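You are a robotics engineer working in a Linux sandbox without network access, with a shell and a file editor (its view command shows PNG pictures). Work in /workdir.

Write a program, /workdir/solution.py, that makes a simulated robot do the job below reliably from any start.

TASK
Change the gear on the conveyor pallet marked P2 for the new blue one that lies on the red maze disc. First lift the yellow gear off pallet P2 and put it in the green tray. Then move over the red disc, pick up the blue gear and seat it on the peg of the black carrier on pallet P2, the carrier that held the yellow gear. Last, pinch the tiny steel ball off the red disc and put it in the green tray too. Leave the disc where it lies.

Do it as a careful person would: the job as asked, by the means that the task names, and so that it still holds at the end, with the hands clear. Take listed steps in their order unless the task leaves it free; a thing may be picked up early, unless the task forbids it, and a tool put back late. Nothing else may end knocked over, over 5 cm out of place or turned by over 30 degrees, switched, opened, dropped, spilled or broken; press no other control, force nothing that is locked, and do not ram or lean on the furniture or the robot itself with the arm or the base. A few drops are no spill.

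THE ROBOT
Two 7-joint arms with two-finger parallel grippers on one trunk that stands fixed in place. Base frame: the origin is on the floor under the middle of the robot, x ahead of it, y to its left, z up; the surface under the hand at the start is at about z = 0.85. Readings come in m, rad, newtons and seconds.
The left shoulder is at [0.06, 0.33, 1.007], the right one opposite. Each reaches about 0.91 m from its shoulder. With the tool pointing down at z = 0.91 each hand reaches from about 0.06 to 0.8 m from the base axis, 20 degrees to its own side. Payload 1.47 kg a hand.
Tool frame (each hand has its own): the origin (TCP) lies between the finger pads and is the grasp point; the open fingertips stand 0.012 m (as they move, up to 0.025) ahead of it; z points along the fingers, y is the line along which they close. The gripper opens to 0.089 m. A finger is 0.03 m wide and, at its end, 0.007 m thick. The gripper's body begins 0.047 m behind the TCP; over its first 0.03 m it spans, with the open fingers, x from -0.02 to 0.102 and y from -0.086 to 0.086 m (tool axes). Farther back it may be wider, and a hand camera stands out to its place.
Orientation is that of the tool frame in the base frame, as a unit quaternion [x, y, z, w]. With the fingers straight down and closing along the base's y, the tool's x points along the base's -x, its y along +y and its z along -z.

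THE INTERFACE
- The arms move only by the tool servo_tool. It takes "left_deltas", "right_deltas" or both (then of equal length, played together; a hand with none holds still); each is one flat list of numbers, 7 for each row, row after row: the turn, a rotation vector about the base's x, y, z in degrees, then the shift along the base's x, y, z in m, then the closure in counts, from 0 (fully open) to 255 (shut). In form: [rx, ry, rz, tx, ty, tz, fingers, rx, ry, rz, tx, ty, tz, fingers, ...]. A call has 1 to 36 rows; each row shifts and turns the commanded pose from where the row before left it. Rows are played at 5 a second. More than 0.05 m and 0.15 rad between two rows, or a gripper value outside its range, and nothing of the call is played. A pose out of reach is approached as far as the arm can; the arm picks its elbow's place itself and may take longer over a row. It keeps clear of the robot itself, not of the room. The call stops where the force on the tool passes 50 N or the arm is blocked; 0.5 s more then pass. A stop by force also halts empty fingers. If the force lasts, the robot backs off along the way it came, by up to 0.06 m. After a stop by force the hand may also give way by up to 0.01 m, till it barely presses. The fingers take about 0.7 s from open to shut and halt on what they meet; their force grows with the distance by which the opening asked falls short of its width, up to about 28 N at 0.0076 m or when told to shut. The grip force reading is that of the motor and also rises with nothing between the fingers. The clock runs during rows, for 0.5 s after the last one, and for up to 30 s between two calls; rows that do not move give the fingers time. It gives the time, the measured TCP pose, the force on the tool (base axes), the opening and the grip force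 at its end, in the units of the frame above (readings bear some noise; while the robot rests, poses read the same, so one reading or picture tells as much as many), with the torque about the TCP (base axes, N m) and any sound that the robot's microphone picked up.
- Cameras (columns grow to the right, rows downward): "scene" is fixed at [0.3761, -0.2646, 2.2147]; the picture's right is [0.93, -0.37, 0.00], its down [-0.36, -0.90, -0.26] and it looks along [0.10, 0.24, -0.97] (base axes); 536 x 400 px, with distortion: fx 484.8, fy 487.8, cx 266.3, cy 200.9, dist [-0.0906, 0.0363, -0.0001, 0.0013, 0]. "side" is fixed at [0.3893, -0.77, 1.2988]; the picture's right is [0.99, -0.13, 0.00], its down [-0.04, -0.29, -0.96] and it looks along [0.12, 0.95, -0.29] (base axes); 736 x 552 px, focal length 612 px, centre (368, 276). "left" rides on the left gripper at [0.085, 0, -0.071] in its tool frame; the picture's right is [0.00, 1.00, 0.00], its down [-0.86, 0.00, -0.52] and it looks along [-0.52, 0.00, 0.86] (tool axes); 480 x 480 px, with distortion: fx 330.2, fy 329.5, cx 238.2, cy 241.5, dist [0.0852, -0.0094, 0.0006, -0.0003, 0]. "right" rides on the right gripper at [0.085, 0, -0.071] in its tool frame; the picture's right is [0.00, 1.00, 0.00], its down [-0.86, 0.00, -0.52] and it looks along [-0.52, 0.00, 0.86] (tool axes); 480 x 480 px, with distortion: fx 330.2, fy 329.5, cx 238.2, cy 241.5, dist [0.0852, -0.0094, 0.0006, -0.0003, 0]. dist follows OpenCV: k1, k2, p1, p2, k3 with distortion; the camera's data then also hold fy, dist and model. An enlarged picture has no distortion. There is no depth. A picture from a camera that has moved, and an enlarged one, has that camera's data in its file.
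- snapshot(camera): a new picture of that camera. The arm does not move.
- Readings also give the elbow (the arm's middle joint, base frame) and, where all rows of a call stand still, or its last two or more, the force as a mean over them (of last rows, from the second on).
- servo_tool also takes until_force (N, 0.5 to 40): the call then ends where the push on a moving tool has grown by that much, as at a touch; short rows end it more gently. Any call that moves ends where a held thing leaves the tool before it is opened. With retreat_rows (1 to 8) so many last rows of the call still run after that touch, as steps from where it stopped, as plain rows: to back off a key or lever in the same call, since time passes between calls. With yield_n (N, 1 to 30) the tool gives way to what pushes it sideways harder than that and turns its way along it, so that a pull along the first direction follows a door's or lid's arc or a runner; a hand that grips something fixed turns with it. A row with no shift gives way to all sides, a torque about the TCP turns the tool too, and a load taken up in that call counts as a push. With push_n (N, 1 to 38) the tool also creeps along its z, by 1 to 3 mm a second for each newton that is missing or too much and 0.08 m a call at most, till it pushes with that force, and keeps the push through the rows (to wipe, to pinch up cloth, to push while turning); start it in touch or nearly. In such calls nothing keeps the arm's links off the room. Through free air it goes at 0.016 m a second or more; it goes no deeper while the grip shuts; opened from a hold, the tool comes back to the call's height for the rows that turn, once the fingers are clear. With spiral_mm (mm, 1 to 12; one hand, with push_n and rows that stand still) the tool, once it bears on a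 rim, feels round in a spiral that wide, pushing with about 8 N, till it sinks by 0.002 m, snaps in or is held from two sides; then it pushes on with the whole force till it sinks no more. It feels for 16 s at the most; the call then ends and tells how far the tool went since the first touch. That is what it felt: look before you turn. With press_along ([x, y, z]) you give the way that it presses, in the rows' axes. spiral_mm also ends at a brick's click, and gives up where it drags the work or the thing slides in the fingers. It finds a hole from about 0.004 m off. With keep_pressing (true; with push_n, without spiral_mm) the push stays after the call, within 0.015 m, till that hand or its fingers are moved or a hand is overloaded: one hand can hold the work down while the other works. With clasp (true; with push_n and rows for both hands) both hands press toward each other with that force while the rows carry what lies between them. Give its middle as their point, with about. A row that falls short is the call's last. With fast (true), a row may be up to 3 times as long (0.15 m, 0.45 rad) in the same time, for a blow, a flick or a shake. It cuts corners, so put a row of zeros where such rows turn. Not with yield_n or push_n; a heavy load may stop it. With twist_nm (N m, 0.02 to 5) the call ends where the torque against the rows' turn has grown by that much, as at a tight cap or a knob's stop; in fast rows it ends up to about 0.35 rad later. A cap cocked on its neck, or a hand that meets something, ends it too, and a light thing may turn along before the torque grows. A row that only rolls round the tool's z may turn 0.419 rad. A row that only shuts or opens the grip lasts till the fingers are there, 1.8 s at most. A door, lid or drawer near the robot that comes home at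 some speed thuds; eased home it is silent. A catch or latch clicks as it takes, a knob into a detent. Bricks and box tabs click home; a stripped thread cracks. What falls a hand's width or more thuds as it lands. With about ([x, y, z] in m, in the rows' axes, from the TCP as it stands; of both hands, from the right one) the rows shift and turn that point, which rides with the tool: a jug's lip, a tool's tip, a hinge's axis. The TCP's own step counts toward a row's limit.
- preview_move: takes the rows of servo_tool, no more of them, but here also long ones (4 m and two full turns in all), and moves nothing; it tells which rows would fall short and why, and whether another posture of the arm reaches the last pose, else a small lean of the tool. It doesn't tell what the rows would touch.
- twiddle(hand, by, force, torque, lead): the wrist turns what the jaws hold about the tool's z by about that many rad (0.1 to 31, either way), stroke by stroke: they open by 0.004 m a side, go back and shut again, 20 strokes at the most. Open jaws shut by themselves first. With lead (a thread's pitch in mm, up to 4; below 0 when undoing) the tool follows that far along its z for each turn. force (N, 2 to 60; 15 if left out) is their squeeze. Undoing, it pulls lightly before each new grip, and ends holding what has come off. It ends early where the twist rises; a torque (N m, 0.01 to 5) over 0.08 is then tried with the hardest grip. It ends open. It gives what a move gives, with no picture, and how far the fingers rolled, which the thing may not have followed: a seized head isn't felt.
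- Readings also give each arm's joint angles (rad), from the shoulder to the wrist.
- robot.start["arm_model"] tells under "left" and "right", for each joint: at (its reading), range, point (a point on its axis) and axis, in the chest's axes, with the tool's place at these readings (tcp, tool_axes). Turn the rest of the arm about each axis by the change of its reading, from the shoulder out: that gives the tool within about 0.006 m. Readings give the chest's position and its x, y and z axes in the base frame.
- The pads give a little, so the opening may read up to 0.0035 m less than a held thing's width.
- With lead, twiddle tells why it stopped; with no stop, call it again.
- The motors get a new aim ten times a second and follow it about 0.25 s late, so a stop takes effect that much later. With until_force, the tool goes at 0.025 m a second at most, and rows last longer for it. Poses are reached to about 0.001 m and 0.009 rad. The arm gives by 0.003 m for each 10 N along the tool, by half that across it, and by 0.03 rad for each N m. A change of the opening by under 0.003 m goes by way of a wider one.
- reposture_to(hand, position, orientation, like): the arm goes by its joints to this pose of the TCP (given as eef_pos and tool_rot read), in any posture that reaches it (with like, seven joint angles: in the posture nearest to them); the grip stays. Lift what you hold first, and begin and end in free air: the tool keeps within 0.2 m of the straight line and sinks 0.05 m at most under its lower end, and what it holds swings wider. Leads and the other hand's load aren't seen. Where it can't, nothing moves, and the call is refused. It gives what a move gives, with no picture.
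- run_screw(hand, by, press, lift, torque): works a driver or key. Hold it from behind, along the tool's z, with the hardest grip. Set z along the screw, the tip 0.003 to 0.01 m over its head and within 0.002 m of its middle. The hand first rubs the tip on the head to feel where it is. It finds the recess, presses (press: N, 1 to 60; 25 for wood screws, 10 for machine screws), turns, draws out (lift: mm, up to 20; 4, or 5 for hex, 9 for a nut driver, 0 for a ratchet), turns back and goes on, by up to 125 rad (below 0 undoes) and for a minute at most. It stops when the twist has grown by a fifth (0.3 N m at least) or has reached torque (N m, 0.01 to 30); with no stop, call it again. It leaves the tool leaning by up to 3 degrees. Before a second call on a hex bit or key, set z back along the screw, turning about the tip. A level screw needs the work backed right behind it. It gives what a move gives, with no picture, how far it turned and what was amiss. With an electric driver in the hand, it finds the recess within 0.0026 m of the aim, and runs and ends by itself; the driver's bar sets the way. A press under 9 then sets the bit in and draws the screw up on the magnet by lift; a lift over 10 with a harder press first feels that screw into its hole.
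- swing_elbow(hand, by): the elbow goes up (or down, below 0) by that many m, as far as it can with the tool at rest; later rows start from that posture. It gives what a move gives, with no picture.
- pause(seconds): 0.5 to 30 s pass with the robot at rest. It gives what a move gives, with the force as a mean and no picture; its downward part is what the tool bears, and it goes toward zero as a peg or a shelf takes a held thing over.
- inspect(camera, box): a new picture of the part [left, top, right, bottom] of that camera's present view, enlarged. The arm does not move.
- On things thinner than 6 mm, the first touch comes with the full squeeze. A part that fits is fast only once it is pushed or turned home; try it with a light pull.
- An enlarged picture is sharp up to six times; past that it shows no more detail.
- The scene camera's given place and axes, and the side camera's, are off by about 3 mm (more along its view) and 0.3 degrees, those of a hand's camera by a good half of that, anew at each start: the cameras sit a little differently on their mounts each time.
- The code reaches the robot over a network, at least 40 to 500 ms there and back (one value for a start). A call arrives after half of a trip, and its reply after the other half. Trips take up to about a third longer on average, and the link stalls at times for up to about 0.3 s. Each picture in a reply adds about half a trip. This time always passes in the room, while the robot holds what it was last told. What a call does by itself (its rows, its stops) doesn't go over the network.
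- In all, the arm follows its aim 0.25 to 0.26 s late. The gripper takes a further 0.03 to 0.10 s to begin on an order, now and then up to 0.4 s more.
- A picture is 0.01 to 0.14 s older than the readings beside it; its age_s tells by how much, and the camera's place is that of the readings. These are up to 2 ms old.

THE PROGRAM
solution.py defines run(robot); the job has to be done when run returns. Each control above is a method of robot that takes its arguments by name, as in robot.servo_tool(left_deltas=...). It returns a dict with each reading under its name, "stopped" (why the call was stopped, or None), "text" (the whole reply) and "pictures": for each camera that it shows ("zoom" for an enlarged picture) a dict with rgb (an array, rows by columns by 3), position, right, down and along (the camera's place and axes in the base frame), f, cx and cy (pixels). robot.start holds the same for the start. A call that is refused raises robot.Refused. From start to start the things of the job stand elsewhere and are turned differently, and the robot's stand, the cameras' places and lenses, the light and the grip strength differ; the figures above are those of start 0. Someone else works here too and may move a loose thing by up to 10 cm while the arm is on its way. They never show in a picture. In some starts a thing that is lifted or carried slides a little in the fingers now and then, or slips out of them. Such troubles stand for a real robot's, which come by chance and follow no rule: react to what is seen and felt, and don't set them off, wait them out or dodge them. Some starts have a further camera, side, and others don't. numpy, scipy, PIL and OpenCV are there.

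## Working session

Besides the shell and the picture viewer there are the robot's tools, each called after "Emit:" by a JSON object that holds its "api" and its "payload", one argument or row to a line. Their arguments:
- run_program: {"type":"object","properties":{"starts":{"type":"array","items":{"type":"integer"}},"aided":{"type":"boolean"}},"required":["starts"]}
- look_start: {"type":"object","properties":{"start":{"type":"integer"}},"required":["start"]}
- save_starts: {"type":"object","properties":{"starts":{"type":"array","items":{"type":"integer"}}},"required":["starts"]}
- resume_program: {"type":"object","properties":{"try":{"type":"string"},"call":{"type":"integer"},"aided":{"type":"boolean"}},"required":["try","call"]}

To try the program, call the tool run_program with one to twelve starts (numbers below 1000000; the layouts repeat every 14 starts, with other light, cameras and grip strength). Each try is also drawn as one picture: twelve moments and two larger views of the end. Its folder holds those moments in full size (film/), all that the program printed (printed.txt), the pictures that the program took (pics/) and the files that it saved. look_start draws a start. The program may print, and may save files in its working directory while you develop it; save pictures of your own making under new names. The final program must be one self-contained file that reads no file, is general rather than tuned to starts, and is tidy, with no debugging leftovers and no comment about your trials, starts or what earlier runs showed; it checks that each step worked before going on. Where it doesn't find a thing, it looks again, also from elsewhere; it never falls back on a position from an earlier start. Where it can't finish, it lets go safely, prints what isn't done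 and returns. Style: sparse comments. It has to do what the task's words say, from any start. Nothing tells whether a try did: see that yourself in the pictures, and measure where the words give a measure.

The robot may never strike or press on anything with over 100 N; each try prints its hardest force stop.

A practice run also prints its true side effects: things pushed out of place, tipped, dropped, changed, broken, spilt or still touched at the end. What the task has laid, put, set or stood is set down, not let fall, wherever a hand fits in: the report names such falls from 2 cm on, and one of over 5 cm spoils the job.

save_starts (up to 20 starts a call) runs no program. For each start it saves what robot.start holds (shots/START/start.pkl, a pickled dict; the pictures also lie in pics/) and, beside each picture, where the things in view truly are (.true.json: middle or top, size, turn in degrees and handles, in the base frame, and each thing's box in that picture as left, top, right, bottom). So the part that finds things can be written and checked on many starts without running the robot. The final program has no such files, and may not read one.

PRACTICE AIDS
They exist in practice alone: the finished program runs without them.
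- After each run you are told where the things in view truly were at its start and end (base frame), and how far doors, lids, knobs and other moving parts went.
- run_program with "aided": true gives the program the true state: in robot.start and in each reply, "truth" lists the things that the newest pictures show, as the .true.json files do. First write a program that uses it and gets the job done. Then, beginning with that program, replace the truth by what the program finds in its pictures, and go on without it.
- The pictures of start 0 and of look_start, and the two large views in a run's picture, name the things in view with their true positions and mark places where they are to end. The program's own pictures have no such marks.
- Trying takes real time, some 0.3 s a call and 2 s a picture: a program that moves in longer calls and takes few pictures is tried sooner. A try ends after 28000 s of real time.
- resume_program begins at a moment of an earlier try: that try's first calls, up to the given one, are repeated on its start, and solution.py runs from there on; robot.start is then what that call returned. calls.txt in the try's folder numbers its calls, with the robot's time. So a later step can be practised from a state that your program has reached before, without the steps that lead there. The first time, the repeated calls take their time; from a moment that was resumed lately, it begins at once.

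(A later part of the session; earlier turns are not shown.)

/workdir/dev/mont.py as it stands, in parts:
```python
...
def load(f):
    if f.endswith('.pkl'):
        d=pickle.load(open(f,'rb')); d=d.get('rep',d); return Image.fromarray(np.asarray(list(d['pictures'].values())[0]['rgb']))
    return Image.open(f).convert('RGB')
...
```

Emit:
{"api": "resume_program", "payload": {
  "try": "005_start0",
  "call": 49,
  "aided": true
}}

```text
start 0: the program ran to its end; ended at 134 s after 52 calls; force stops 0; side effects: gear blue is still touched; picture: runs/007_start0/film.png
truly, at the start (base frame, m): 9-tooth gear middle [0.733, -0.144, 1.026], turned -73.0 degrees; good tray top [0.511, 0.196, 0.854], turned 179.0 degrees; 12-tooth gear middle [0.46, -0.06, 0.892], turned -90.0 degrees; carrier top [0.732, -0.143, 1.008], turned -90.0 degrees; steel ball middle [0.402, -0.098, 0.878], turned -125.0 degrees; maze disc middle [0.44, -0.06, 0.862], turned -90.0 degrees; inspection stop finger middle [0.707, -0.23, 0.983], slid to -0.0 (shut 0.0, open 0.042); passed-parts tray middle [0.511, 0.196, 0.885], turned 179.0 degrees; gear carrier middle [0.732, -0.143, 1.015], turned -90.0 degrees; conveyor pallet middle [0.732, -0.143, 0.995], turned -90.0 degrees; loading stop finger middle [0.707, 0.13, 0.983], slid to -0.0 (shut 0.0, open 0.042)
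truly, at the end (base frame, m): 9-tooth gear middle [0.513, 0.198, 0.872], turned -21.0 degrees; good tray top [0.511, 0.196, 0.854], turned 179.0 degrees; 12-tooth gear middle [0.736, -0.143, 1.052], turned -90.0 degrees; carrier top [0.735, -0.143, 1.008], turned -90.0 degrees; steel ball middle [0.402, -0.098, 0.878], turned -125.0 degrees; gear carrier middle [0.735, -0.143, 1.016], turned -90.0 degrees; conveyor pallet middle [0.732, -0.143, 0.995], turned -90.0 degrees; inspection stop finger middle [0.707, -0.23, 0.983], slid to -0.0 (shut 0.0, open 0.042); loading stop finger middle [0.707, 0.13, 0.983], slid to -0.0 (shut 0.0, open 0.042); conveyor pallet middle [1.037, -0.137, 0.995], turned -90.0 degrees; right bend wheel middle [0.885, -0.435, 0.974], turned to 0.0 degrees (shut 0.0, open 360.0); maze disc middle [0.44, -0.06, 0.862], turned -90.0 degrees; conveyor pallet middle [0.733, 0.217, 0.995], turned -90.0 degrees; 10-tooth gear middle [0.36, 0.8, 0.868], turned 90.0 degrees; passed-parts tray middle [0.511, 0.196, 0.885], turned 179.0 degrees
truly, parts that move: inspection stop finger slides from 0 (shut) to 42 (open) mm: -0 at the start, -0 to -0 on the way, -0 at the end; loading stop finger slides from 0 (shut) to 42 (open) mm: -0 at the start, -0 to -0 on the way, -0 at the end; right bend wheel turns from 0 (shut) to 360 (open) degrees: 0 at the start, 0 to 0 on the way, 0 at the end
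 0.1, 2.4] w 0.0668 t 117.3
    s1 [('12-tooth gear', [0.734, -0.143, 1.027], 0), ('gear carrier', [0.733, -0.143, 1.016], 0)]
right [ 0.7331 -0.1431  1.068 ] err [ 0.0006 -0.0003 -0.0031] [-0.03  0.21 -0.02] [0.36, 0.572, -0.244, 1.1, 0.379, 1.183, -0.702] F [0.3, -0.5, -0.2] w 0.0668 t 119.6
    s3 [('12-tooth gear', [0.734, -0.143, 1.054], 0), ('gear carrier', [0.733, -0.143, 1.016], 0)]
right [ 0.7352 -0.1434  1.0634] err [-0.0004 -0.0002  0.0004] [0.09 0.09 0.  ] [0.358, 0.576, -0.244, 1.098, 0.38, 1.183, -0.703] F [-0.1, -0.6, -1.0] w 0.0668 t 120.7
right [ 0.7352 -0.1434  1.0634] err [ 0.0012 -0.0007 -0.0004] [ 0.09  0.09 -0.  ] [0.354, 0.583, -0.243, 1.089, 0.38, 1.185, -0.705] F [0.2, -0.1, -1.2] w 0.0668 t 121.5
   NOTE {'stopped': "stopped in row 10 (right hand): the force on the tool changed by as much as was asked; the commanded pose now lies on the row's line, as far along as the tool got", 'stopped in row 10 (right hand)': "the force on the tool changed by as much as was asked; the commanded pose now lies on the row's line, as far along as the tool got"}
right [ 0.7352 -0.1434  1.0334] err [-0.0006  0.0015  0.0044] [ 0.07 -0.16 -0.04] [0.368, 0.562, -0.236, 1.194, 0.382, 1.096, -0.723] F [-0.7, -0.4, 0.5] w 0.0668 t 124.6
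    s1 [('12-tooth gear', [0.735, -0.142, 1.027], 0), ('gear carrier', [0.734, -0.143, 1.016], 0)]
right [ 0.7346 -0.1419  1.0678] err [ 0.0007 -0.0003 -0.0001] [-0.04 -0.04  0.  ] [0.354, 0.574, -0.234, 1.091, 0.372, 1.183, -0.698] F [0.4, 1.1, -0.9] w 0.0668 t 126.8
    s3 [('12-tooth gear', [0.736, -0.142, 1.056], 0), ('gear carrier', [0.734, -0.143, 1.016], 0)]
right [ 0.7358 -0.1432  1.0642] err [-0.0002  0.0001  0.0001] [-0.06 -0.07  0.15] [0.353, 0.574, -0.234, 1.101, 0.374, 1.175, -0.703] F [0.6, 0.5, 0.1] w 0.0668 t 127.9
right [ 0.7358 -0.1432  1.0642] err [-0.0001  0.0002  0.0001] [ 0.13  0.41 -0.06] [0.347, 0.583, -0.23, 1.084, 0.377, 1.189, -0.7] F [0.2, -0.2, -0.5] w 0.0668 t 128.8
right [ 0.7358 -0.1432  1.0342] err [ 0.0001 -0.0008  0.0037] [-0.03 -0.24  0.04] [0.358, 0.564, -0.227, 1.192, 0.375, 1.096, -0.723] F [-0.4, -1.6, 1.8] w 0.0668 t 131.6
    s1 [('12-tooth gear', [0.736, -0.144, 1.027], 0), ('gear carrier', [0.735, -0.143, 1.016], 0)]
right [ 0.7359 -0.144   1.0679] err [-0.0008  0.0001 -0.0043] [-0.13  0.13 -0.01] [0.347, 0.572, -0.225, 1.103, 0.367, 1.175, -0.7] F [0.4, -0.7, -0.5] w 0.0668 t 133.9
    s3 [('12-tooth gear', [0.736, -0.143, 1.052], 0), ('gear carrier', [0.735, -0.143, 1.016], 0)]
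```

```bash
cd /workdir; cut -c1-420 runs/006_start0/printed.txt | sed 's/\[[-0-9., ]*\] F/ F/' | head -34
```

```text
cut: runs/006_start0/printed.txt: No such file or directory
```

```bash
cd /workdir; cut -c1-300 runs/007_start0/printed.txt | sed 's/\[[-0-9., ]*\] F/ F/' | head -22
```

```text
[ 0.7373 -0.143   1.0627] (np.float64(45.031254340845706), np.float64(22.253705019522265))
[0.   0.   0.03] [-1.1 -0.3  0.5] [-1.1 -0.4  0.5] [-1.1 -0.4  0.4]
[-0.1  0.   0. ] [-0.5  0.6 -0.3] [-0.2  0.4  0.8] [-0.3  0.4  0.8]
[0.  0.1 0. ] [-0.1  0.1  2.1] [-0.3  0.6  1.4] [-0.3  0.6  1.2]
[ 0.1 -0.1  0. ] [-1.6  1.3  0.7] [-1.1 -0.4  0.1] [-1.1 -0.4  0. ]
[ 0.    0.   -0.03] [-1.8  0.9 -0.8] [-1.8  0.9 -0.5] [-1.8  0.9 -0.5]
[0.001 0.    0.   ] [-1.7  0.2 -0.8] [-1.8  0.3 -1. ] [-1.8  0.3 -1. ]
[0.    0.001 0.   ] [-1.6  0.4 -0.8] [-1.6  0.2 -0.8] [-1.6  0.2 -0.8]
[-0.001  0.     0.   ] [-1.8 -0.3 -0.3] [-1.7 -0.3 -0.1] [-1.7 -0.3 -0.1]
[ 0.    -0.001  0.   ] [-2.3 -0.1 -0.5] [-2.3  0.  -0.2] [-2.4  0.  -0.2]
    s0 [('12-tooth gear', [0.736, -0.143, 1.051], 0), ('gear carrier', [0.733, -0.143, 1.016], 0)]
right [ 0.7324 -0.143   1.064 ] err [ 0.0008 -0.0002 -0.001 ] [-0.02  0.23 -0.02]  F [0.1, 0.9, -0.1] w 0.0668 t 106.7
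right [ 0.7324 -0.143   1.064 ] err [ 0.0007 -0.0002  0.    ] [0.08 0.1  0.1 ]  F [0.0, -0.2, -0.8] w 0.0668 t 107.6
right [ 0.7324 -0.143   1.034 ] err [-0.0002  0.0003  0.004 ] [-0.14 -0.25 -0.08]  F [1.1, -0.2, 3.1] w 0.0668 t 110.4
    s1 [('12-tooth gear', [0.732, -0.142, 1.027], 0), ('gear carrier', [0.732, -0.143, 1.016], 0)]
right [ 0.7322 -0.1427  1.068 ] err [-0.0005  0.0004 -0.0015] [-0.01  0.25  0.09]  F [-0.1, -0.3, -0.1] w 0.0668 t 112.7
    s3 [('12-tooth gear', [0.732, -0.142, 1.054], 0), ('gear carrier', [0.732, -0.143, 1.016], 0)]
right [ 0.7342 -0.1433  1.065 ] err [ 0.0001  0.0001 -0.0005] [0.27 0.06 0.01]  F [0.0, 0.3, -0.3] w 0.0668 t 113.8
right [ 0.7342 -0.1433  1.065 ] err [-0.     -0.0002 -0.0006] [-0.17 -0.22 -0.1 ]  F [-0.5, 0.6, -0.4] w 0.0668 t 114.6
right [ 0.7342 -0.1433  1.035 ] err [-0.0011  0.0002  0.003 ] [-0.17 -0.3   0.1 ]  F [1.4, 0.1, 2.4] w 0.0668 t 117.3
    s1 [('12-tooth gear', [0.734, -0.143, 1.027], 0), ('gear carrier', [0.733, -0.143, 1.016], 0)]
right [ 0.7331 -0.1431  1.068 ] err [ 0.0006 -0.0003 -0.0031] [-0.03  0.21 -0.02]  F [0.3, -0.5, -0.2] w 0.0668 t 119.6
```

```bash
cd /workdir; cat > dev/p1_vision.py <<'E'
"""Swap the yellow gear on pallet P2 for the blue one, then clear the steel ball into the green tray."""
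from collections import namedtuple

import cv2
import numpy as np
from scipy.ndimage import map_coordinates
from scipy.optimize import least_squares
from scipy.spatial.transform import Rotation

UP = np.array([0.0, 0.0, 1.0])
BENCH = 0.85
CONVEYOR_ABOVE_BENCH = 0.16
BALL_RADIUS = 0.004
PEG_HEIGHT = 0.02
PIN_OFFSET, PIN_HEIGHT = 0.048, 0.016
TRAY_FLOOR = 0.004


class Trouble(Exception):
    """A step did not work; it may be tried again."""


def wrap(degrees, period=360.0):
    return (degrees + period / 2) % period - period / 2


def heading(degrees):
    return np.array([np.cos(np.radians(degrees)), np.sin(np.radians(degrees)), 0.0])


def azimuth(vector):
    return np.degrees(np.arctan2(vector[1], vector[0]))


def yawed(degrees):
    return np.column_stack([heading(degrees), heading(degrees + 90), UP])


def apart(a, b):
    return float(np.hypot(a[0] - b[0], a[1] - b[1]))


def spread(items, count):
    return items[::max(1, int(np.ceil(len(items) / count)))]


# ---------------------------------------------------------------- the things

# A part is a prism: `outline` is the signed distance to its plan, `tint` how much a pixel has its colour.
Part = namedtuple("Part", "name outline radius height teeth tint levels")


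def gear_outline(teeth, root, tip):
    phase = np.linspace(0, 0.5, 51)
    profile = root + (tip - root) * np.interp(phase, np.linspace(0, 0.5, 6), [1, 0.97, 0.7, 0.27, 0.02, 0])
    lean = 1 / np.hypot(1, np.gradient(profile, phase * 2 * np.pi / teeth) / profile)

    def outline(x, y):
        at = np.abs(wrap(np.arctan2(y, x) * teeth / (2 * np.pi), 1.0))
        return (np.hypot(x, y) - np.interp(at, phase, profile)) * np.interp(at, phase, lean)
    return outline


def box_outline(x, y, half_x, half_y, corner=0.0):
    dx, dy = np.abs(x) - half_x + corner, np.abs(y) - half_y + corner
    return np.hypot(np.maximum(dx, 0), np.maximum(dy, 0)) + np.minimum(np.maximum(dx, dy), 0) - corner


def yellowness(r, g, b):
    return (np.minimum(r, g) - b - np.abs(r - g) / 2) / (np.maximum(r, g) + 15)


def darkness(r, g, b):
    bright = np.maximum(np.maximum(r, g), b)
    return 1 - bright / np.percentile(bright, 85)


YELLOW = Part("yellow gear", gear_outline(9, 0.035, 0.0419), 0.0419, 0.037, 9, yellowness, (0.15, 0.28, 0.45))
BLUE = Part("blue gear", gear_outline(12, 0.0278, 0.0337), 0.0337, 0.037, 12,
            lambda r, g, b: (b - r) / (b + 15), (0.18, 0.3, 0.45))
TRAY = Part("green tray", lambda x, y: box_outline(x, y, 0.102, 0.072, 0.015), 0.119, 0.07, 0,
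            lambda r, g, b: (g - np.maximum(r, b)) / (g + 15), (0.1, 0.2))
DISC = Part("red disc", lambda x, y: np.hypot(x, y) - 0.1, 0.1, 0.024, 0,
            lambda r, g, b: (r - np.maximum(g, b)) / (r + 15), (0.1, 0.3))
CARRIER = Part("carrier", lambda x, y: np.minimum(box_outline(x, y, 0.04, 0.0295), box_outline(x, y, 0.062, 0.0155)),
               0.064, 0.005, 0, darkness, (0.25, 0.45))


class Thing(namedtuple("Thing", "part centre axes support")):
    """A part in its place; `support` is the share of its outline that the picture bore out."""

    @property
    def yaw(self):
        return azimuth(self.axes[:, 0])

    @property
    def lean(self):
        return np.degrees(np.arccos(min(1.0, abs(self.axes[2, 2]))))

    @property
    def half_height(self):
        lean = np.radians(self.lean)
        return self.part.height / 2 * np.cos(lean) + self.part.radius * np.sin(lean)

    @property
    def foot(self):
        return self.centre[2] - self.half_height

    @property
    def top(self):
        return self.centre[2] + self.half_height

    def outside(self, points):
        local = (np.asarray(points) - self.centre) @ self.axes
        return self.part.outline(local[..., 0], local[..., 1])


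# ---------------------------------------------------------------- seeing

class View:
    """A colour-balanced picture with its camera model."""

    def __init__(self, picture, shift=0.0):
        rgb = np.asarray(picture["rgb"], np.float32)
        pixels = rgb[::4, ::4].reshape(-1, 3)
        grey = pixels[(np.ptp(pixels, axis=1) < 0.35 * pixels.max(1)) & (pixels.max(1) > 50) & (pixels.max(1) < 245)]
        if len(grey) > 0.1 * len(pixels):
            rgb = rgb / np.median(grey / grey.mean(1, keepdims=True), axis=0)
        self.rgb = rgb.astype(np.float32)
        self.position = np.asarray(picture["position"], float) + shift
        self.axes = np.column_stack([picture[name] for name in ("right", "down", "along")])
        self.f = picture["f"]
        self.matrix = np.array([[self.f, 0, picture["cx"]], [0, picture.get("fy", self.f), picture["cy"]], [0, 0, 1.0]])
        self.dist = np.asarray(picture.get("dist", np.zeros(5)), float)

    def project(self, points):
        local = (np.asarray(points) - self.position) @ self.axes
        x, y = local[..., 0] / local[..., 2], local[..., 1] / local[..., 2]
        k1, k2, p1, p2, k3 = self.dist
        r2 = np.minimum(x * x + y * y, 2.0)
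        gain = 1 + r2 * (k1 + r2 * (k2 + r2 * k3))
        bent = np.stack([x * gain + 2 * p1 * x * y + p2 * (r2 + 2 * x * x),
                         y * gain + p1 * (r2 + 2 * y * y) + 2 * p2 * x * y], -1)
        return bent * np.diag(self.matrix)[:2] + self.matrix[:2, 2]

    def rays(self, pixels):
        flat = cv2.undistortPoints(np.asarray(pixels, float).reshape(-1, 1, 2), self.matrix, self.dist)[:, 0]
        rays = np.column_stack([flat, np.ones(len(flat))]) @ self.axes.T
        return rays / np.linalg.norm(rays, axis=1, keepdims=True)

    def on_level(self, pixels, z):
        rays = self.rays(pixels)
        return self.position + rays * ((z - self.position[2]) / np.minimum(rays[:, 2:], -1e-3))

    def scale(self, point):
        """Pixels per metre at a point."""
        return self.f / np.linalg.norm(point - self.position)

    def sees(self, pixels, border=2):
        return np.all((pixels >= border) & (pixels <= np.array(self.rgb.shape[1::-1]) - 1 - border), axis=-1)

    def sample(self, pixels, image=None):
        image = self.rgb if image is None else image
        at = [pixels[..., 1], pixels[..., 0]]
        return np.stack([map_coordinates(image[..., c], at, order=1, mode="nearest")
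                         for c in range(image.shape[2])], -1)

    def blobs(self, part, level):
        """The outer contours of the patches that have the part's colour."""
        tint = part.tint(*cv2.split(cv2.GaussianBlur(self.rgb, (0, 0), 0.7)))
        mask = cv2.morphologyEx((tint > level).astype(np.uint8), cv2.MORPH_OPEN, np.ones((2, 2), np.uint8))
        contours, family = cv2.findContours(mask, cv2.RETR_CCOMP, cv2.CHAIN_APPROX_NONE)
        return [c[:, 0].astype(float) for i, c in enumerate(contours) if len(c) > 30 and family[0, i, 3] < 0]

    def sharpen(self, contour):
        """Move contour points onto the colour edge beside them; drop those with no sharp edge."""
        tangent = np.roll(contour, 3, 0) - np.roll(contour, -3, 0)
        normal = tangent[:, ::-1] * [1, -1] / (np.linalg.norm(tangent, axis=1, keepdims=True) + 1e-9)
        steps = np.arange(-3, 3.1, 0.5)
        colours = self.sample(contour[:, None] + steps[:, None] * normal[:, None])
        slope = np.linalg.norm(colours[:, 2:] - colours[:, :-2], axis=2)
        weight = np.maximum(slope - 0.6 * slope.max(1, keepdims=True), 0) + 1e-9
        edge = contour + normal * (weight @ steps[1:-1] / weight.sum(1))[:, None]
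        sharp = slope.max(1) > np.maximum(12, 1.6 * slope[:, [0, -1]].max(1))
        return edge[sharp & self.sees(contour, 4)]


def graze(part, centre, axes, origin, rays):
    """By how far each ray misses the part (0 on its silhouette), and where it comes closest."""
    start, way = (origin - centre) @ axes, rays @ axes
    nearest = -way @ start
    faces = (np.array([[-0.5], [0.5]]) * part.height - start[2]) / np.where(abs(way[:, 2]) < 1e-6, 1e-6, way[:, 2])
    ends = np.clip(faces, nearest - 1.3 * part.radius, nearest + 1.3 * part.radius)
    points = start + np.linspace(ends[0], ends[1], 9)[..., None] * way
    miss = part.outline(points[..., 0], points[..., 1])
    beyond = np.abs(points[..., 2]) - part.height / 2
    miss = np.where(beyond > 1e-6, np.maximum(miss, beyond), miss)
    best = miss.argmin(0), np.arange(len(rays))
    return miss[best], points[best]


def fit(part, view, edge, centre, axes, free):
    """Fit the part's silhouette to edge pixels; `free` picks from shifts x, y, z and turns about x, y, z."""
    rays, scale = view.rays(spread(edge, 350)), view.scale(centre)

    def place(values):
        change = np.zeros(6)
        change[list(free)] = values
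        return centre + change[:3], Rotation.from_rotvec(change[3:] / part.radius).as_matrix() @ axes

    def misses(values):
        return graze(part, *place(values), view.position, rays)[0] * scale

    values = np.zeros(len(free))
    for softness in (max(2.0, 0.03 * part.radius * scale), 0.7):
        values = least_squares(misses, values, loss="cauchy", f_scale=softness, x_scale=0.001, max_nfev=25).x
    miss, points = graze(part, *place(values), view.position, view.rays(edge))
    close = points[np.abs(miss) * scale < max(0.8, 0.008 * part.radius * scale)]
    sectors = np.bincount((np.arctan2(close[:, 1], close[:, 0]) % (2 * np.pi) // (np.pi / 18)).astype(int), minlength=36)
    return Thing(part, *place(values), float(np.minimum(sectors / (0.08 * part.radius * scale), 1).mean()))


def refine(part, view, centre, axes, free):
    """The part's place in a view, starting from a rough one; None if its colour is not there."""
    edges = [view.sharpen(contour) for level in part.levels for contour in view.blobs(part, level)]
    edge = np.vstack(edges + [np.zeros((0, 2))])
    if len(edge):
        miss = graze(part, centre, axes, view.position, view.rays(edge))[0]
        edge = edge[np.abs(miss) < 0.35 * min(part.radius, 0.06)]
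    if len(edge) < 20:
        return None
    if part.teeth:
        rays = view.rays(spread(edge, 200))
        turns = [axes @ yawed(turn) for turn in np.arange(8) * 45.0 / part.teeth]
        axes = min(turns, key=lambda a: np.minimum(abs(graze(part, centre, a, view.position, rays)[0]), 0.004).sum())
    return fit(part, view, edge, centre, axes, free)


def rough_places(part, view, lowest, highest):
    """Where patches of the part's colour and size lie, for a middle between two heights."""
    places = []
    for contour in (c for level in part.levels for c in view.blobs(part, level)):
        (x, y), radius = cv2.minEnclosingCircle(contour.astype(np.float32))
        ray = view.rays([[x, y]])[0]
        size = np.arccos(np.clip(view.rays(contour) @ ray, -1, 1)).max()
        z = np.clip(view.position[2] + ray[2] * part.radius / np.sin(size), lowest, highest)
        centre = view.on_level([[x, y]], z)[0]
        if not 0.6 < size * np.linalg.norm(centre - view.position) / part.radius < 1.45:
            continue
        rim = view.on_level(contour, z + part.height / 2)
        middle, sides, turn = cv2.minAreaRect((rim[:, :2] * 1000).astype(np.float32))
        if not part.teeth:
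            centre = np.array([middle[0] / 1000, middle[1] / 1000, z])
        if all(apart(centre, other) > 0.1 * part.radius for other, _ in places):
            places.append((centre, yawed(turn + 90 * (sides[0] < sides[1]))))
    return places


def detect(part, view, lowest, highest, near=None, within=np.inf, guess=None):
    """The best-fitting flat-lying part in a view, or None."""
    places = [] if guess is None else [(guess.centre, yawed(guess.yaw))]
    places += [place for place in rough_places(part, view, lowest, highest)
               if near is None or apart(place[0], near) < within]
    best = None
    for centre, axes in places:
        close_up = part.radius * view.scale(centre) > 35 and highest > lowest
        thing = refine(part, view, centre, axes, (0, 1, 2, 5) if close_up else (0, 1, 5))
        if thing and (best is None or thing.support > best.support):
            best = thing
        if best and best.support > 0.8:
            break
    return best


def carrier_direction(view, seat):
    """The heading of the carrier's dark ears, which stand out from under a gear on it."""
    turns = np.radians(np.arange(0, 360, 3.0))
    ring = np.stack([np.cos(turns), np.sin(turns), 0 * turns], -1)
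    bright = view.sample(view.project(seat + np.linspace(0.052, 0.06, 5)[:, None, None] * ring)).max(-1)
    dark = np.maximum(0.7 * np.percentile(bright, 70) - bright, 0).sum(0)
    return np.degrees(np.angle(dark @ np.exp(2j * turns))) / 2


def sideways_error(view, position, axes, width):
    """How far along the closing axis the open fingertips appear from where they are."""
    shifts = np.arange(-0.005, 0.00501, 0.0001)
    found = []
    for side in (-1, 1):
        tip = np.array([[x, side * (width / 2 + 0.001), 0.012] for x in np.linspace(-0.009, 0.009, 15)])
        pixels = view.project(position + (tip + shifts[:, None, None] * [0, 1, 0]) @ axes.T)
        shade = np.log(view.sample(pixels).mean(-1) + 20)
        step = side * np.median(shade[:-6] - shade[6:], axis=1)
        if step.max() < 0.12:
            return None
        found.append(shifts[3 + step.argmax()])
    return float(np.mean(found)) if abs(found[0] - found[1]) < 0.0015 else None
E
cat > dev/t_scene.py <<'E'
import sys,pickle,json,glob,time
exec(open('dev/p1_vision.py').read())
for s in map(int,sys.argv[1:]):
    d=pickle.load(open(f'shots/{s}/start.pkl','rb')); T={}
    for f in glob.glob(f'shots/{s}/pics/*.true.json'):
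        for t in json.load(open(f))['things']: T[t['name']]=t
    v=View(d['pictures']['scene']); t0=time.time(); out=f'{s:3d}'
    B=np.array(T['12-tooth gear']['centre'])
    for part,lo,hi,tr in ((YELLOW,.865,1.03,T['9-tooth gear']['centre']),(BLUE,.865,1.03,B),(TRAY,.885,.885,T['good tray']['top'][:2]+[.885]),(DISC,.862,.862,B+[-.02,0,-.03])):
        th=detect(part,v,lo,hi,near=[.45,0.05],within=.6)
        out+=' | '+('None' if th is None else f'{np.round((th.centre-tr)*1e3).astype(int)} {th.support:.2f}'+(f" {wrap(th.yaw-T['good tray']['yaw'],180):.0f}" if part is TRAY else ''))
    e=[]
    for h in('left','right'):
        x=sideways_error(View(d['pictures'][h]),np.array(d[h+'_eef_pos']),Rotation.from_quat(d[h+'_tool_rot']).as_matrix(),d[h+'_gripper_width']); e.append(x and round(x*1e3,1))
    print(out,e,f'{time.time()-t0:.1f}s')
E
python3 dev/t_scene.py $(seq 0 33)
```

```text
  0 | [ 10  -3 -86] 0.23 | [ -6   2 -27] 0.72 | [-6 -4  0] 0.68 -1 | [-9 -9  0] 0.52 [None, None] 0.9s
  1 | [  36   15 -146] 0.19 | [  0   7 -27] 0.72 | [3 1 0] 0.58 0 | [-2  4  0] 0.51 [-0.0, -0.3] 1.0s
  2 | [8 5 4] 0.39 | [-1 -5 22] 0.64 | [-1  3  0] 0.52 -0 | [ 0 -4  0] 0.43 [None, -0.2] 0.7s
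  3 | [  75  -51 -161] 0.19 | [ 14 -11 -26] 0.72 | [8 1 0] 0.64 -1 | [6 2 0] 0.24 [-0.1, -0.5] 0.7s
  4 | [ 16  -3 -43] 0.42 | [ 5 16 20] 0.36 | [ 4 10  0] 0.81 1 | [ 7 15  0] 0.41 [1.5, -0.2] 0.5s
  5 | [  10    7 -161] 0.17 | [-4 10 -7] 0.71 | [-2  9  0] 0.61 -1 | [-3  4  0] 0.60 [None, None] 1.0s
  6 | [  21   19 -161] 0.20 | [  6   7 -27] 0.65 | [11 -1  0] 0.41 -1 | [ 7 -5  0] 0.48 [0.6, None] 0.6s
  7 | [ 1 -1  4] 0.24 | [ 10  -3 -27] 0.67 | [3 3 0] 0.48 2 | [5 2 0] 0.78 [-2.1, None] 0.8s
  8 | [-12 -12   4] 0.27 | [-3 -8 -3] 0.52 | [ -7 -14   0] 0.48 1 | [ -7 -13   0] 0.51 [-1.9, 1.8] 0.8s
  9 | [8 2 4] 0.38 | [  1   4 -18] 0.68 | [-2  4  0] 0.46 0 | [-1 -2  0] 0.64 [-3.1, 1.3] 1.0s
 10 | [  12    2 -161] 0.16 | [  2  11 -27] 0.74 | [3 8 0] 0.39 -2 | [2 1 0] 0.51 [None, 0.7] 0.7s
 11 | [-6  4  4] 0.21 | [  1  12 -27] 0.59 | [-5  9  0] 0.44 -0 | [-10   4   0] 0.46 [-1.5, None] 0.8s
 12 | [-8  6  4] 0.22 | [-3  6 31] 0.74 | [ 1 10  0] 0.41 0 | [-1  5  0] 0.48 [-0.4, -0.3] 0.5s
 13 | [-8 -3  4] 0.33 | [-7 -3 13] 0.97 | [-4 -1  0] 0.45 0 | [-8 -4  0] 0.69 [-0.9, None] 0.4s
 14 | [ 6 -4  4] 0.24 | [  7   2 -27] 0.87 | [6 1 0] 0.75 -0 | [ 3 -1  0] 0.57 [0.4, None] 0.9s
 15 | [ 2 -1  4] 0.24 | [ 12  12 -27] 0.61 | [8 5 0] 0.40 -2 | [3 2 0] 0.57 [None, -1.1] 0.7s
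 16 | [  40  -49 -150] 0.25 | [ -2  -9 -27] 0.47 | [-3  2  0] 0.75 1 | [-2  4  0] 0.53 [None, None] 0.5s
 17 | None | [-2  0  6] 0.86 | [ 2 -3  0] 0.71 -1 | [-2 -1  0] 0.75 [None, -1.1] 0.2s
 18 | [  51   -6 -159] 0.26 | [  3   0 -27] 0.78 | [ 1 -1  0] 0.79 0 | [-10  -4   0] 0.40 [0.8, None] 0.6s
 19 | [  94  -29 -161] 0.33 | [-19  11  52] 0.47 | [1 4 0] 0.58 0 | [-4  8  0] 0.31 [None, None] 0.6s
 20 | [  17   -3 -140] 0.10 | [-5  6 28] 0.83 | [-7  6  0] 0.52 0 | [-7  7  0] 0.80 [None, None] 0.3s
 21 | [  21  -21 -103] 0.19 | [ -2  -8 -27] 0.92 | [-7 -1  0] 0.52 3 | [-6  0  0] 0.60 [None, None] 0.5s
 22 | None | [ -2  -9 -15] 0.72 | [-9 -7  0] 0.33 12 | [-2 -3  0] 0.58 [2.0, None] 0.2s
 23 | None | [  1   2 -20] 0.42 | [-2 12  0] 0.64 1 | [5 6 0] 0.49 [-0.3, None] 0.3s
 24 | [  42  -67 -161] 0.36 | [ -2 -10 -27] 0.25 | [-2  7  0] 0.81 -1 | [-1  9  0] 0.41 [None, None] 0.6s
 25 | [8 1 4] 0.31 | [ 13  11 -27] 0.51 | [11  2  0] 0.42 -3 | [ 5 -2  0] 0.41 [None, None] 0.9s
 26 | [ -22  -19 -161] 0.22 | [-1 -3 -1] 0.66 | [-5 -3  0] 0.77 1 | [-7  1  0] 0.26 [0.1, None] 0.5s
 27 | [  27  -19 -115] 0.20 | [  3  -4 -27] 0.61 | [4 8 0] 0.54 1 | [ 2 10  0] 0.46 [-2.0, None] 0.4s
 28 | [-2  8  4] 0.35 | [  5  12 -27] 0.65 | [ 4 11  0] 0.78 1 | [-4  5  0] 0.50 [0.4, -0.8] 0.6s
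 29 | [9 2 4] 0.39 | [ 0 -2 11] 0.92 | [ 4 -1  0] 0.47 1 | [-1  1  0] 0.50 [None, 1.3] 0.8s
 30 | [-5 -4  4] 0.13 | [ 0 -6 -2] 0.64 | [24 -9  0] 0.44 4 | [ 3 -1  0] 0.56 [1.4, 0.9] 0.7s
 31 | [0 5 4] 0.26 | [  9   2 -27] 0.72 | [1 1 0] 0.50 3 | [1 1 0] 0.49 [None, -2.4] 0.5s
 32 | [-6 -3  4] 0.29 | [  4  -5 -26] 0.72 | [-7  2  0] 0.57 1 | [2 3 0] 0.59 [-2.0, 0.0] 0.6s
 33 | [ 4 -2  4] 0.26 | [-7 -4 44] 0.65 | [2 6 0] 0.62 -0 | [-3  0  0] 0.57 [1.2, None] 0.7s
```

```bash
cd /workdir; cat > dev/t_crop.py <<'E'
import sys,pickle,json,glob,time
exec(open('dev/p1_vision.py').read())
T0=[]
for s in map(int,sys.argv[1:]):
    d=pickle.load(open(f'shots/{s}/start.pkl','rb')); T={}
    for f in glob.glob(f'shots/{s}/pics/*.true.json'):
        for t in json.load(open(f))['things']: T[t['name']]=t
    v=View(d['pictures']['scene']); u=v.project(np.array(T['9-tooth gear']['centre'])).astype(int)
    sl=np.s_[u[1]-32:u[1]+32,u[0]-32:u[0]+32]
    a=np.asarray(d['pictures']['scene']['rgb'])[sl]; t=yellowness(*cv2.split(v.rgb))[sl]
    t=cv2.applyColorMap(np.clip(t*400,0,255).astype(np.uint8),cv2.COLORMAP_JET)[...,::-1]
    T0.append(cv2.resize(np.hstack([a,t]),None,fx=3,fy=3,interpolation=cv2.INTER_NEAREST))
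cv2.imwrite('pics/a.png',np.vstack([np.hstack(T0[i:i+4]) for i in range(0,len(T0),4)])[...,::-1])
E
python3 dev/t_crop.py 0 1 3 5 6 10 16 17 19 20 22 23 24 26 30 2
```

```text
(no output)
```

View /workdir/pics/a.png

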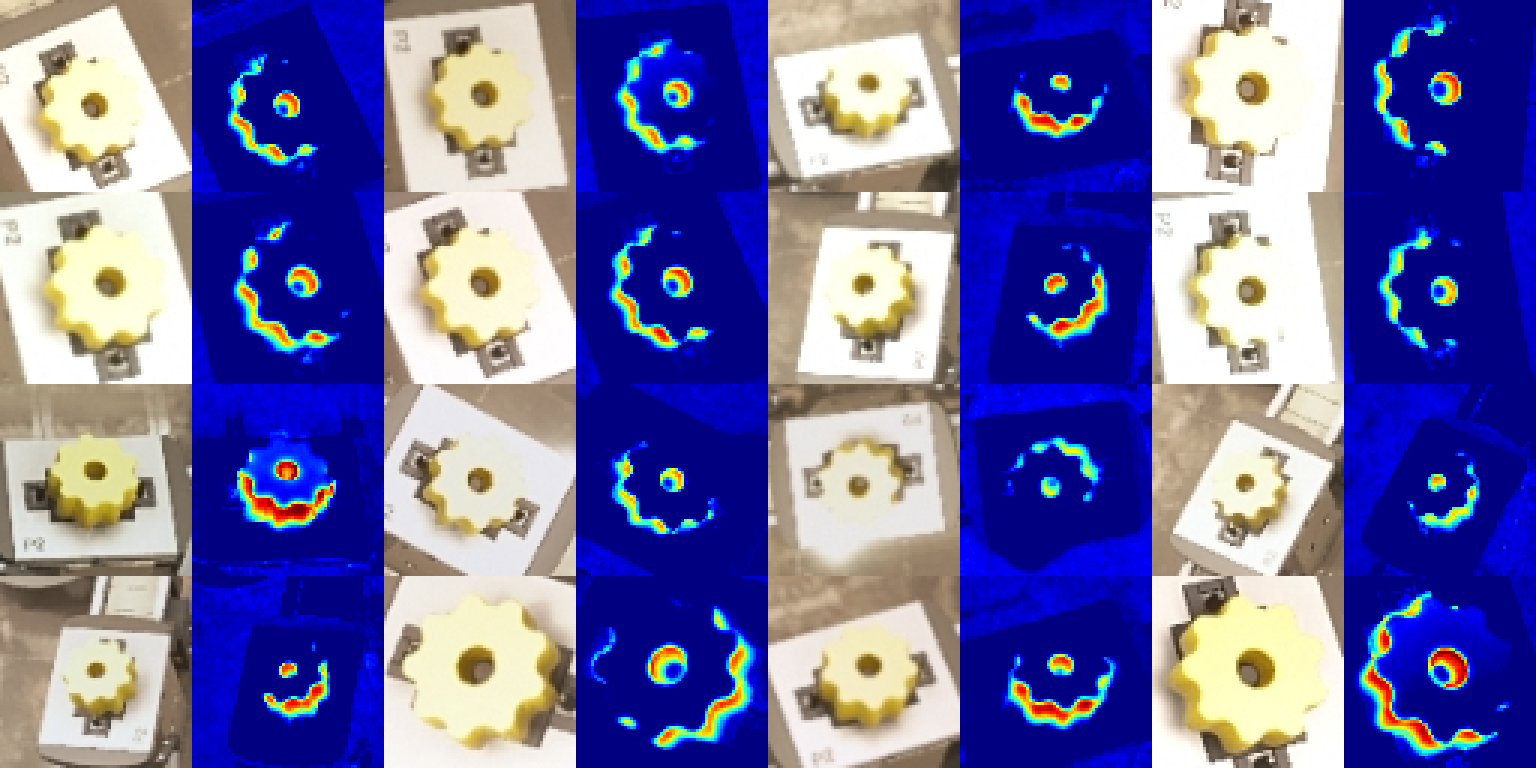

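```bash
cd /workdir; python3 - <<'E'
s=open('dev/p1_vision.py').read()
a=s.index('# A part is a prism'); b=s.index('class Thing(')
s=s[:a]+'''class Part:
    """A prism: `outline` is the signed distance to its plan, `tint` how much a pixel has its colour."""

    def __init__(self, name, outline, height, tint, levels, teeth=0):
        self.name, self.outline, self.height = name, outline, height
        self.tint, self.levels, self.teeth = tint, levels, teeth
        turns = np.linspace(0, 2 * np.pi, 216, endpoint=False)
        ways = np.column_stack([np.cos(turns), np.sin(turns)])
        steps = np.arange(0, 0.15, 0.0001)
        reach = steps[(outline(ways[:, :1] * steps, ways[:, 1:] * steps) > 0).argmax(1)]
        self.radius = reach.max()
        self.rims = np.array([np.column_stack([ways * reach[:, None], np.full(len(ways), z)])
                              for z in (-height / 2, height / 2)])


def gear_outline(teeth, root, tip):
    phase = np.linspace(0, 0.5, 51)
    profile = root + (tip - root) * np.interp(phase, np.linspace(0, 0.5, 6), [1, 0.97, 0.7, 0.27, 0.02, 0])
    flank = 1 / np.hypot(1, np.gradient(profile, phase * 2 * np.pi / teeth) / profile)

    def outline(x, y):
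        at = np.abs(wrap(np.arctan2(y, x) * teeth / (2 * np.pi), 1.0))
        return (np.hypot(x, y) - np.interp(at, phase, profile)) * np.interp(at, phase, flank)
    return outline


def box_outline(x, y, half_x, half_y, corner=0.0):
    dx, dy = np.abs(x) - half_x + corner, np.abs(y) - half_y + corner
    return np.hypot(np.maximum(dx, 0), np.maximum(dy, 0)) + np.minimum(np.maximum(dx, dy), 0) - corner


def carrier_outline(x, y):
    return np.minimum(box_outline(x, y, 0.04, 0.0295), box_outline(x, y, 0.062, 0.0155))


def yellowness(r, g, b):
    return (2 * g - r - b - 4 * np.maximum(g - r, 0)) / (r + 25)


def blueness(r, g, b):
    return (b - r) / (b + 25)


def greenness(r, g, b):
    return (g - np.maximum(r, b)) / (g + 25)


def redness(r, g, b):
    return (r - g - np.abs(g - b)) / (r + 25)


def darkness(r, g, b):
    return 1 - g / np.percentile(g, 85)


YELLOW = Part("yellow gear", gear_outline(9, 0.035, 0.0419), 0.037, yellowness, (0.08, 0.18, 0.35), teeth=9)
BLUE = Part("blue gear", gear_outline(12, 0.0278, 0.0337), 0.037, blueness, (0.12, 0.25, 0.4), teeth=12)
TRAY = Part("green tray", lambda x, y: box_outline(x, y, 0.102, 0.072, 0.015), 0.07, greenness, (0.08, 0.18))
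DISC = Part("red disc", lambda x, y: np.hypot(x, y) - 0.1, 0.024, redness, (0.07, 0.25))
CARRIER = Part("carrier", carrier_outline, 0.005, darkness, (0.25, 0.45))


'''+s[b:]
s=s.replace('''            rgb = rgb / np.median(grey / grey.mean(1, keepdims=True), axis=0)
        self.rgb = rgb.astype(np.float32)
''','''            rgb[..., 1] *= np.median((grey[:, 0] + grey[:, 2]) / (2 * grey[:, 1]))
        self.rgb = rgb
''').replace('np.asarray(picture["rgb"], np.float32)','np.array(picture["rgb"], np.float32)').replace('"""A colour-balanced picture with its camera model."""','"""A picture, freed of any green cast, with its camera model."""')
a=s.index('    def blobs('); b=s.index('def graze(')
s=s[:a]+'''    def tint(self, part):
        return part.tint(*cv2.split(cv2.GaussianBlur(self.rgb, (0, 0), 0.7)))

    def blobs(self, part):
        """The outer contours of the patches that have the part's colour."""
        tint, found = self.tint(part), []
        for level in part.levels:
            mask = cv2.morphologyEx((tint > level).astype(np.uint8), cv2.MORPH_CLOSE, np.ones((3, 3), np.uint8))
            contours, family = cv2.findContours(mask, cv2.RETR_CCOMP, cv2.CHAIN_APPROX_NONE)
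            found += [c[:, 0].astype(float) for i, c in enumerate(contours) if len(c) > 30 and family[0, i, 3] < 0]
        return found

    def silhouette(self, part, centre, axes):
        rims = np.clip(self.project(centre + part.rims @ axes.T), -2000, 2000)
        rims = np.round(rims * 16).astype(np.int32)
        mask = np.zeros(self.rgb.shape[:2], np.uint8)
        walls = np.stack([rims[0], rims[1], np.roll(rims[1], 1, 0), np.roll(rims[0], 1, 0)], 1)
        for polygon in [*rims, *walls]:
            cv2.fillPoly(mask, [polygon], 1, shift=4)
        contours = cv2.findContours(mask, cv2.RETR_EXTERNAL, cv2.CHAIN_APPROX_NONE)[0]
        return max(contours, key=len)[:, 0].astype(float) if contours else np.zeros((0, 2))

    def edges(self, part, contour, reach=3):
        """Sharp colour edges beside a contour that have more of the part's colour on their inside."""
        tangent = np.roll(contour, -3, 0) - np.roll(contour, 3, 0)
        outward = tangent[:, ::-1] * [-1, 1] / (np.linalg.norm(tangent, axis=1, keepdims=True) + 1e-9)
        steps = np.arange(-reach - 1, reach + 1.1, 0.5)
        colours = self.sample(contour[:, None] + steps[:, None] * outward[:, None])
        slope = np.linalg.norm(colours[:, 2:] - colours[:, :-2], axis=2)
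        steps, peak = steps[1:-1], slope.max(1)
        at = steps[slope.argmax(1)]
        weight = np.maximum(slope - 0.5 * peak[:, None], 0) * (np.abs(steps - at[:, None]) < 1.6) + 1e-9
        edge = contour + outward * (weight @ steps / weight.sum(1))[:, None]
        tint = self.tint(part)[..., None]
        inner, outer = (self.sample(edge + 2 * side * outward, tint)[:, 0] for side in (-1, 1))
        sharp = (peak > np.maximum(8, 2.5 * slope.min(1))) & (np.abs(at) < reach)
        return edge[sharp & (inner - outer > 0.4 * part.levels[0]) & self.sees(contour, 4)]


'''+s[b:]
s=s.replace('''    return miss[best], points[best]
''','''    return miss[best]
''').replace('''    best = miss.argmin(0), np.arange(len(rays))
    return miss[best]
''','''    return miss.min(0)
''').replace('"""By how far each ray misses the part (0 on its silhouette), and where it comes closest."""','"""By how far each ray misses the part: 0 on its silhouette."""')
a=s.index('def fit('); b=s.index('def rough_places(')
s=s[:a]+'''def fit(part, view, edge, centre, axes, free, softness):
    """Fit the part's silhouette to edge pixels; `free` picks from shifts x, y, z and turns about x, y, z."""
    rays, scale = view.rays(spread(edge, 300)), view.scale(centre)

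    def place(values):
        change = np.zeros(6)
        change[list(free)] = values
        return centre + change[:3], Rotation.from_rotvec(change[3:] / part.radius).as_matrix() @ axes

    solved = least_squares(lambda values: graze(part, *place(values), view.position, rays) * scale,
                           np.zeros(len(free)), loss="cauchy", f_scale=softness, x_scale=0.001, max_nfev=25)
    return place(solved.x)


def refine(part, view, centre, axes, free):
    """The part's place in a view, starting from a rough one; None if its colour is not there."""
    size = part.radius * view.scale(centre)
    edge = np.vstack([view.edges(part, contour) for contour in view.blobs(part)] + [np.zeros((0, 2))])
    if len(edge):
        edge = edge[np.abs(graze(part, centre, axes, view.position, view.rays(edge))) < 0.35 * min(part.radius, 0.06)]
    if len(edge) < 15:
        return None
    if part.teeth:
        rays = view.rays(spread(edge, 150))
        starts = [fit(part, view, spread(edge, 100), centre, axes @ yawed(turn), (0, 1, 5), max(1.0, 0.04 * size))
                  for turn in np.arange(3) * 120.0 / part.teeth]
        centre, axes = min(starts, key=lambda s: np.minimum(abs(graze(part, *s, view.position, rays)), 0.003).sum())
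    centre, axes = fit(part, view, edge, centre, axes, free, max(1.0, 0.02 * size))
    for reach in (max(2, min(5, size / 15)), 2):
        contour = view.silhouette(part, centre, axes)
        edge = view.edges(part, contour, reach) if len(contour) > 30 else []
        if len(edge) < 15:
            return None
        centre, axes = fit(part, view, edge, centre, axes, free, 0.6)
    miss = np.abs(graze(part, centre, axes, view.position, view.rays(edge))) * view.scale(centre)
    return Thing(part, centre, axes, np.sum(miss < max(0.8, 0.01 * size)) / len(contour))


'''+s[b:]
s=s.replace("for contour in (c for level in part.levels for c in view.blobs(part, level)):","for contour in view.blobs(part):")
open('dev/p1_vision.py','w').write(s)
E
sed -i 's/(YELLOW,.865,1.03/(YELLOW,1.028,1.028/; s/(BLUE,.865,1.03/(BLUE,.89,.89/' dev/t_scene.py
python3 dev/t_scene.py $(seq 0 33)
```

```text
  0 | [-10  -5   2] 0.66 | [-6  0 -2] 0.64 | [-5 -4  0] 0.62 -1 | [-10  -8   0] 0.45 [None, None] 1.0s
  1 | [-1  1  2] 0.67 | [-1  5 -2] 0.71 | [0 3 0] 0.52 0 | [-2  1  0] 0.44 [-0.0, -0.3] 0.8s
  2 | [-2  1  2] 0.75 | [-1  6 -2] 0.65 | [-2  3  0] 0.64 0 | [-2  1  0] 0.52 [None, -0.2] 1.1s
  3 | [0 6 2] 0.40 | [15 -8 -2] 0.57 | [9 1 0] 0.45 -1 | [10 -3  0] 0.62 [-0.1, -0.5] 1.1s
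  4 | [ 4 13  2] 0.55 | [ 7 -5 -2] 0.55 | [ 5 10  0] 0.46 2 | [ 5 15  0] 0.40 [1.5, -0.2] 0.9s
  5 | [-35   1   2] 0.19 | [-4 10 -2] 0.79 | [-6  8  0] 0.53 1 | [-4  7  0] 0.56 [None, None] 0.9s
  6 | [4 1 2] 0.64 | [ 6  7 -2] 0.67 | [12  0  0] 0.48 -1 | [5 1 0] 0.62 [0.6, None] 0.7s
  7 | [2 4 2] 0.60 | [ 8 -2 -2] 0.60 | [1 4 0] 0.28 3 | [5 1 0] 0.62 [-2.1, None] 0.5s
  8 | [-8 -9  2] 0.51 | [-3 -8 -2] 0.58 | [-4 -8  0] 0.60 0 | [ -8 -13   0] 0.40 [-1.9, 1.8] 1.2s
  9 | [-1 -1  2] 0.63 | [ 0  4 -2] 0.72 | [-2  4  0] 0.48 0 | [-1  0  0] 0.53 [-3.1, 1.3] 0.9s
 10 | [-1  4  2] 0.64 | [ 0  6 -2] 0.68 | [5 8 0] 0.41 -3 | [1 5 0] 0.56 [None, 0.7] 1.2s
 11 | [-13   3   2] 0.31 | [ 0 12 -2] 0.58 | [-7 11  0] 0.46 0 | [-10   4   0] 0.45 [-1.5, None] 0.7s
 12 | [-3  9  2] 0.70 | [-1 11 -2] 0.78 | [ 1 12  0] 0.47 1 | [-3  9  0] 0.42 [-0.4, -0.3] 0.9s
 13 | [-7 -2  2] 0.71 | [-7 -3 -2] 0.89 | [-6  8  0] 0.39 0 | [-8 -3  0] 0.49 [-0.9, None] 0.9s
 14 | [2 0 2] 0.60 | [ 4  1 -2] 0.77 | [5 1 0] 0.67 -0 | [ 3 -1  0] 0.49 [0.4, None] 0.5s
 15 | [3 5 2] 0.28 | [11  9 -2] 0.39 | [7 9 0] 0.47 -0 | [2 1 0] 0.49 [None, -1.1] 0.9s
 16 | [-3  1  2] 0.44 | [  2 -10  -2] 0.62 | [-2  3  0] 0.61 1 | [-2  4  0] 0.51 [None, None] 0.8s
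 17 | [-34   3   2] 0.23 | [-2  0 -2] 0.90 | [0 2 0] 0.58 -0 | [-2 -1  0] 0.46 [None, -1.1] 0.8s
 18 | [-9 -3  2] 0.35 | [-2 -1 -2] 0.55 | [1 0 0] 0.64 0 | [-6 -2  0] 0.57 [0.8, None] 0.8s
 19 | [-1  6  2] 0.61 | [ 2  5 -2] 0.55 | [4 8 0] 0.44 -0 | [7 3 0] 0.55 [None, None] 1.7s
 20 | [-5  6  2] 0.41 | [-4  5 -2] 0.83 | [-1 13  0] 0.35 -5 | [-5  7  0] 0.56 [None, None] 1.4s
 21 | [-6  2  2] 0.61 | [-3 -5 -2] 0.68 | [-1 -3  0] 0.55 -1 | [-4  0  0] 0.50 [None, None] 0.6s
 22 | [-7 -5  2] 0.28 | [-2 -8 -2] 0.90 | [-13 -19   0] 0.39 2 | [-1 -5  0] 0.49 [2.0, None] 0.7s
 23 | [-2  8  2] 0.47 | [ 4  3 -2] 0.59 | [ 1 10  0] 0.51 1 | [3 6 0] 0.42 [-0.3, None] 0.7s
 24 | [-5  5  2] 0.46 | [ -1 -11  -2] 0.64 | [1 7 0] 0.47 -4 | [-3  9  0] 0.44 [None, None] 0.7s
 25 | [6 3 2] 0.42 | [ 8  5 -2] 0.51 | [4 2 0] 0.27 -4 | [ 3 -1  0] 0.40 [None, None] 1.6s
 26 | [-2  0  2] 0.85 | [-1 -3 -2] 0.73 | [-6 -3  0] 0.67 1 | [2 2 0] 0.35 [0.1, None] 0.7s
 27 | [1 7 2] 0.25 | [ 4 -1 -2] 0.64 | [3 7 0] 0.48 0 | [ 2 11  0] 0.50 [-2.0, None] 0.5s
 28 | [-2  9  2] 0.58 | [ 0  8 -2] 0.62 | [ 5 11  0] 0.68 1 | [0 8 0] 0.56 [0.4, -0.8] 1.1s
 29 | [-2  1  2] 0.67 | [ 0  0 -2] 0.88 | [4 2 0] 0.47 0 | [-1 -1  0] 0.45 [None, 1.3] 0.7s
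 30 | [-1  0  2] 0.54 | [ 6 -6 -2] 0.61 | [10 -2  0] 0.39 2 | [ 2 -1  0] 0.67 [1.4, 0.9] 0.8s
 31 | [-4  6  2] 0.37 | [ 9  5 -2] 0.71 | [0 4 0] 0.41 3 | [5 4 0] 0.41 [None, -2.4] 0.6s
 32 | [-5  6  2] 0.57 | [ 5 -1 -2] 0.66 | [-8  4  0] 0.45 0 | [0 2 0] 0.58 [-2.0, 0.0] 1.2s
 33 | [-2  4  2] 0.63 | [ 6  9 -2] 0.63 | [3 7 0] 0.51 -0 | [-3  1  0] 0.49 [1.2, None] 0.8s
```

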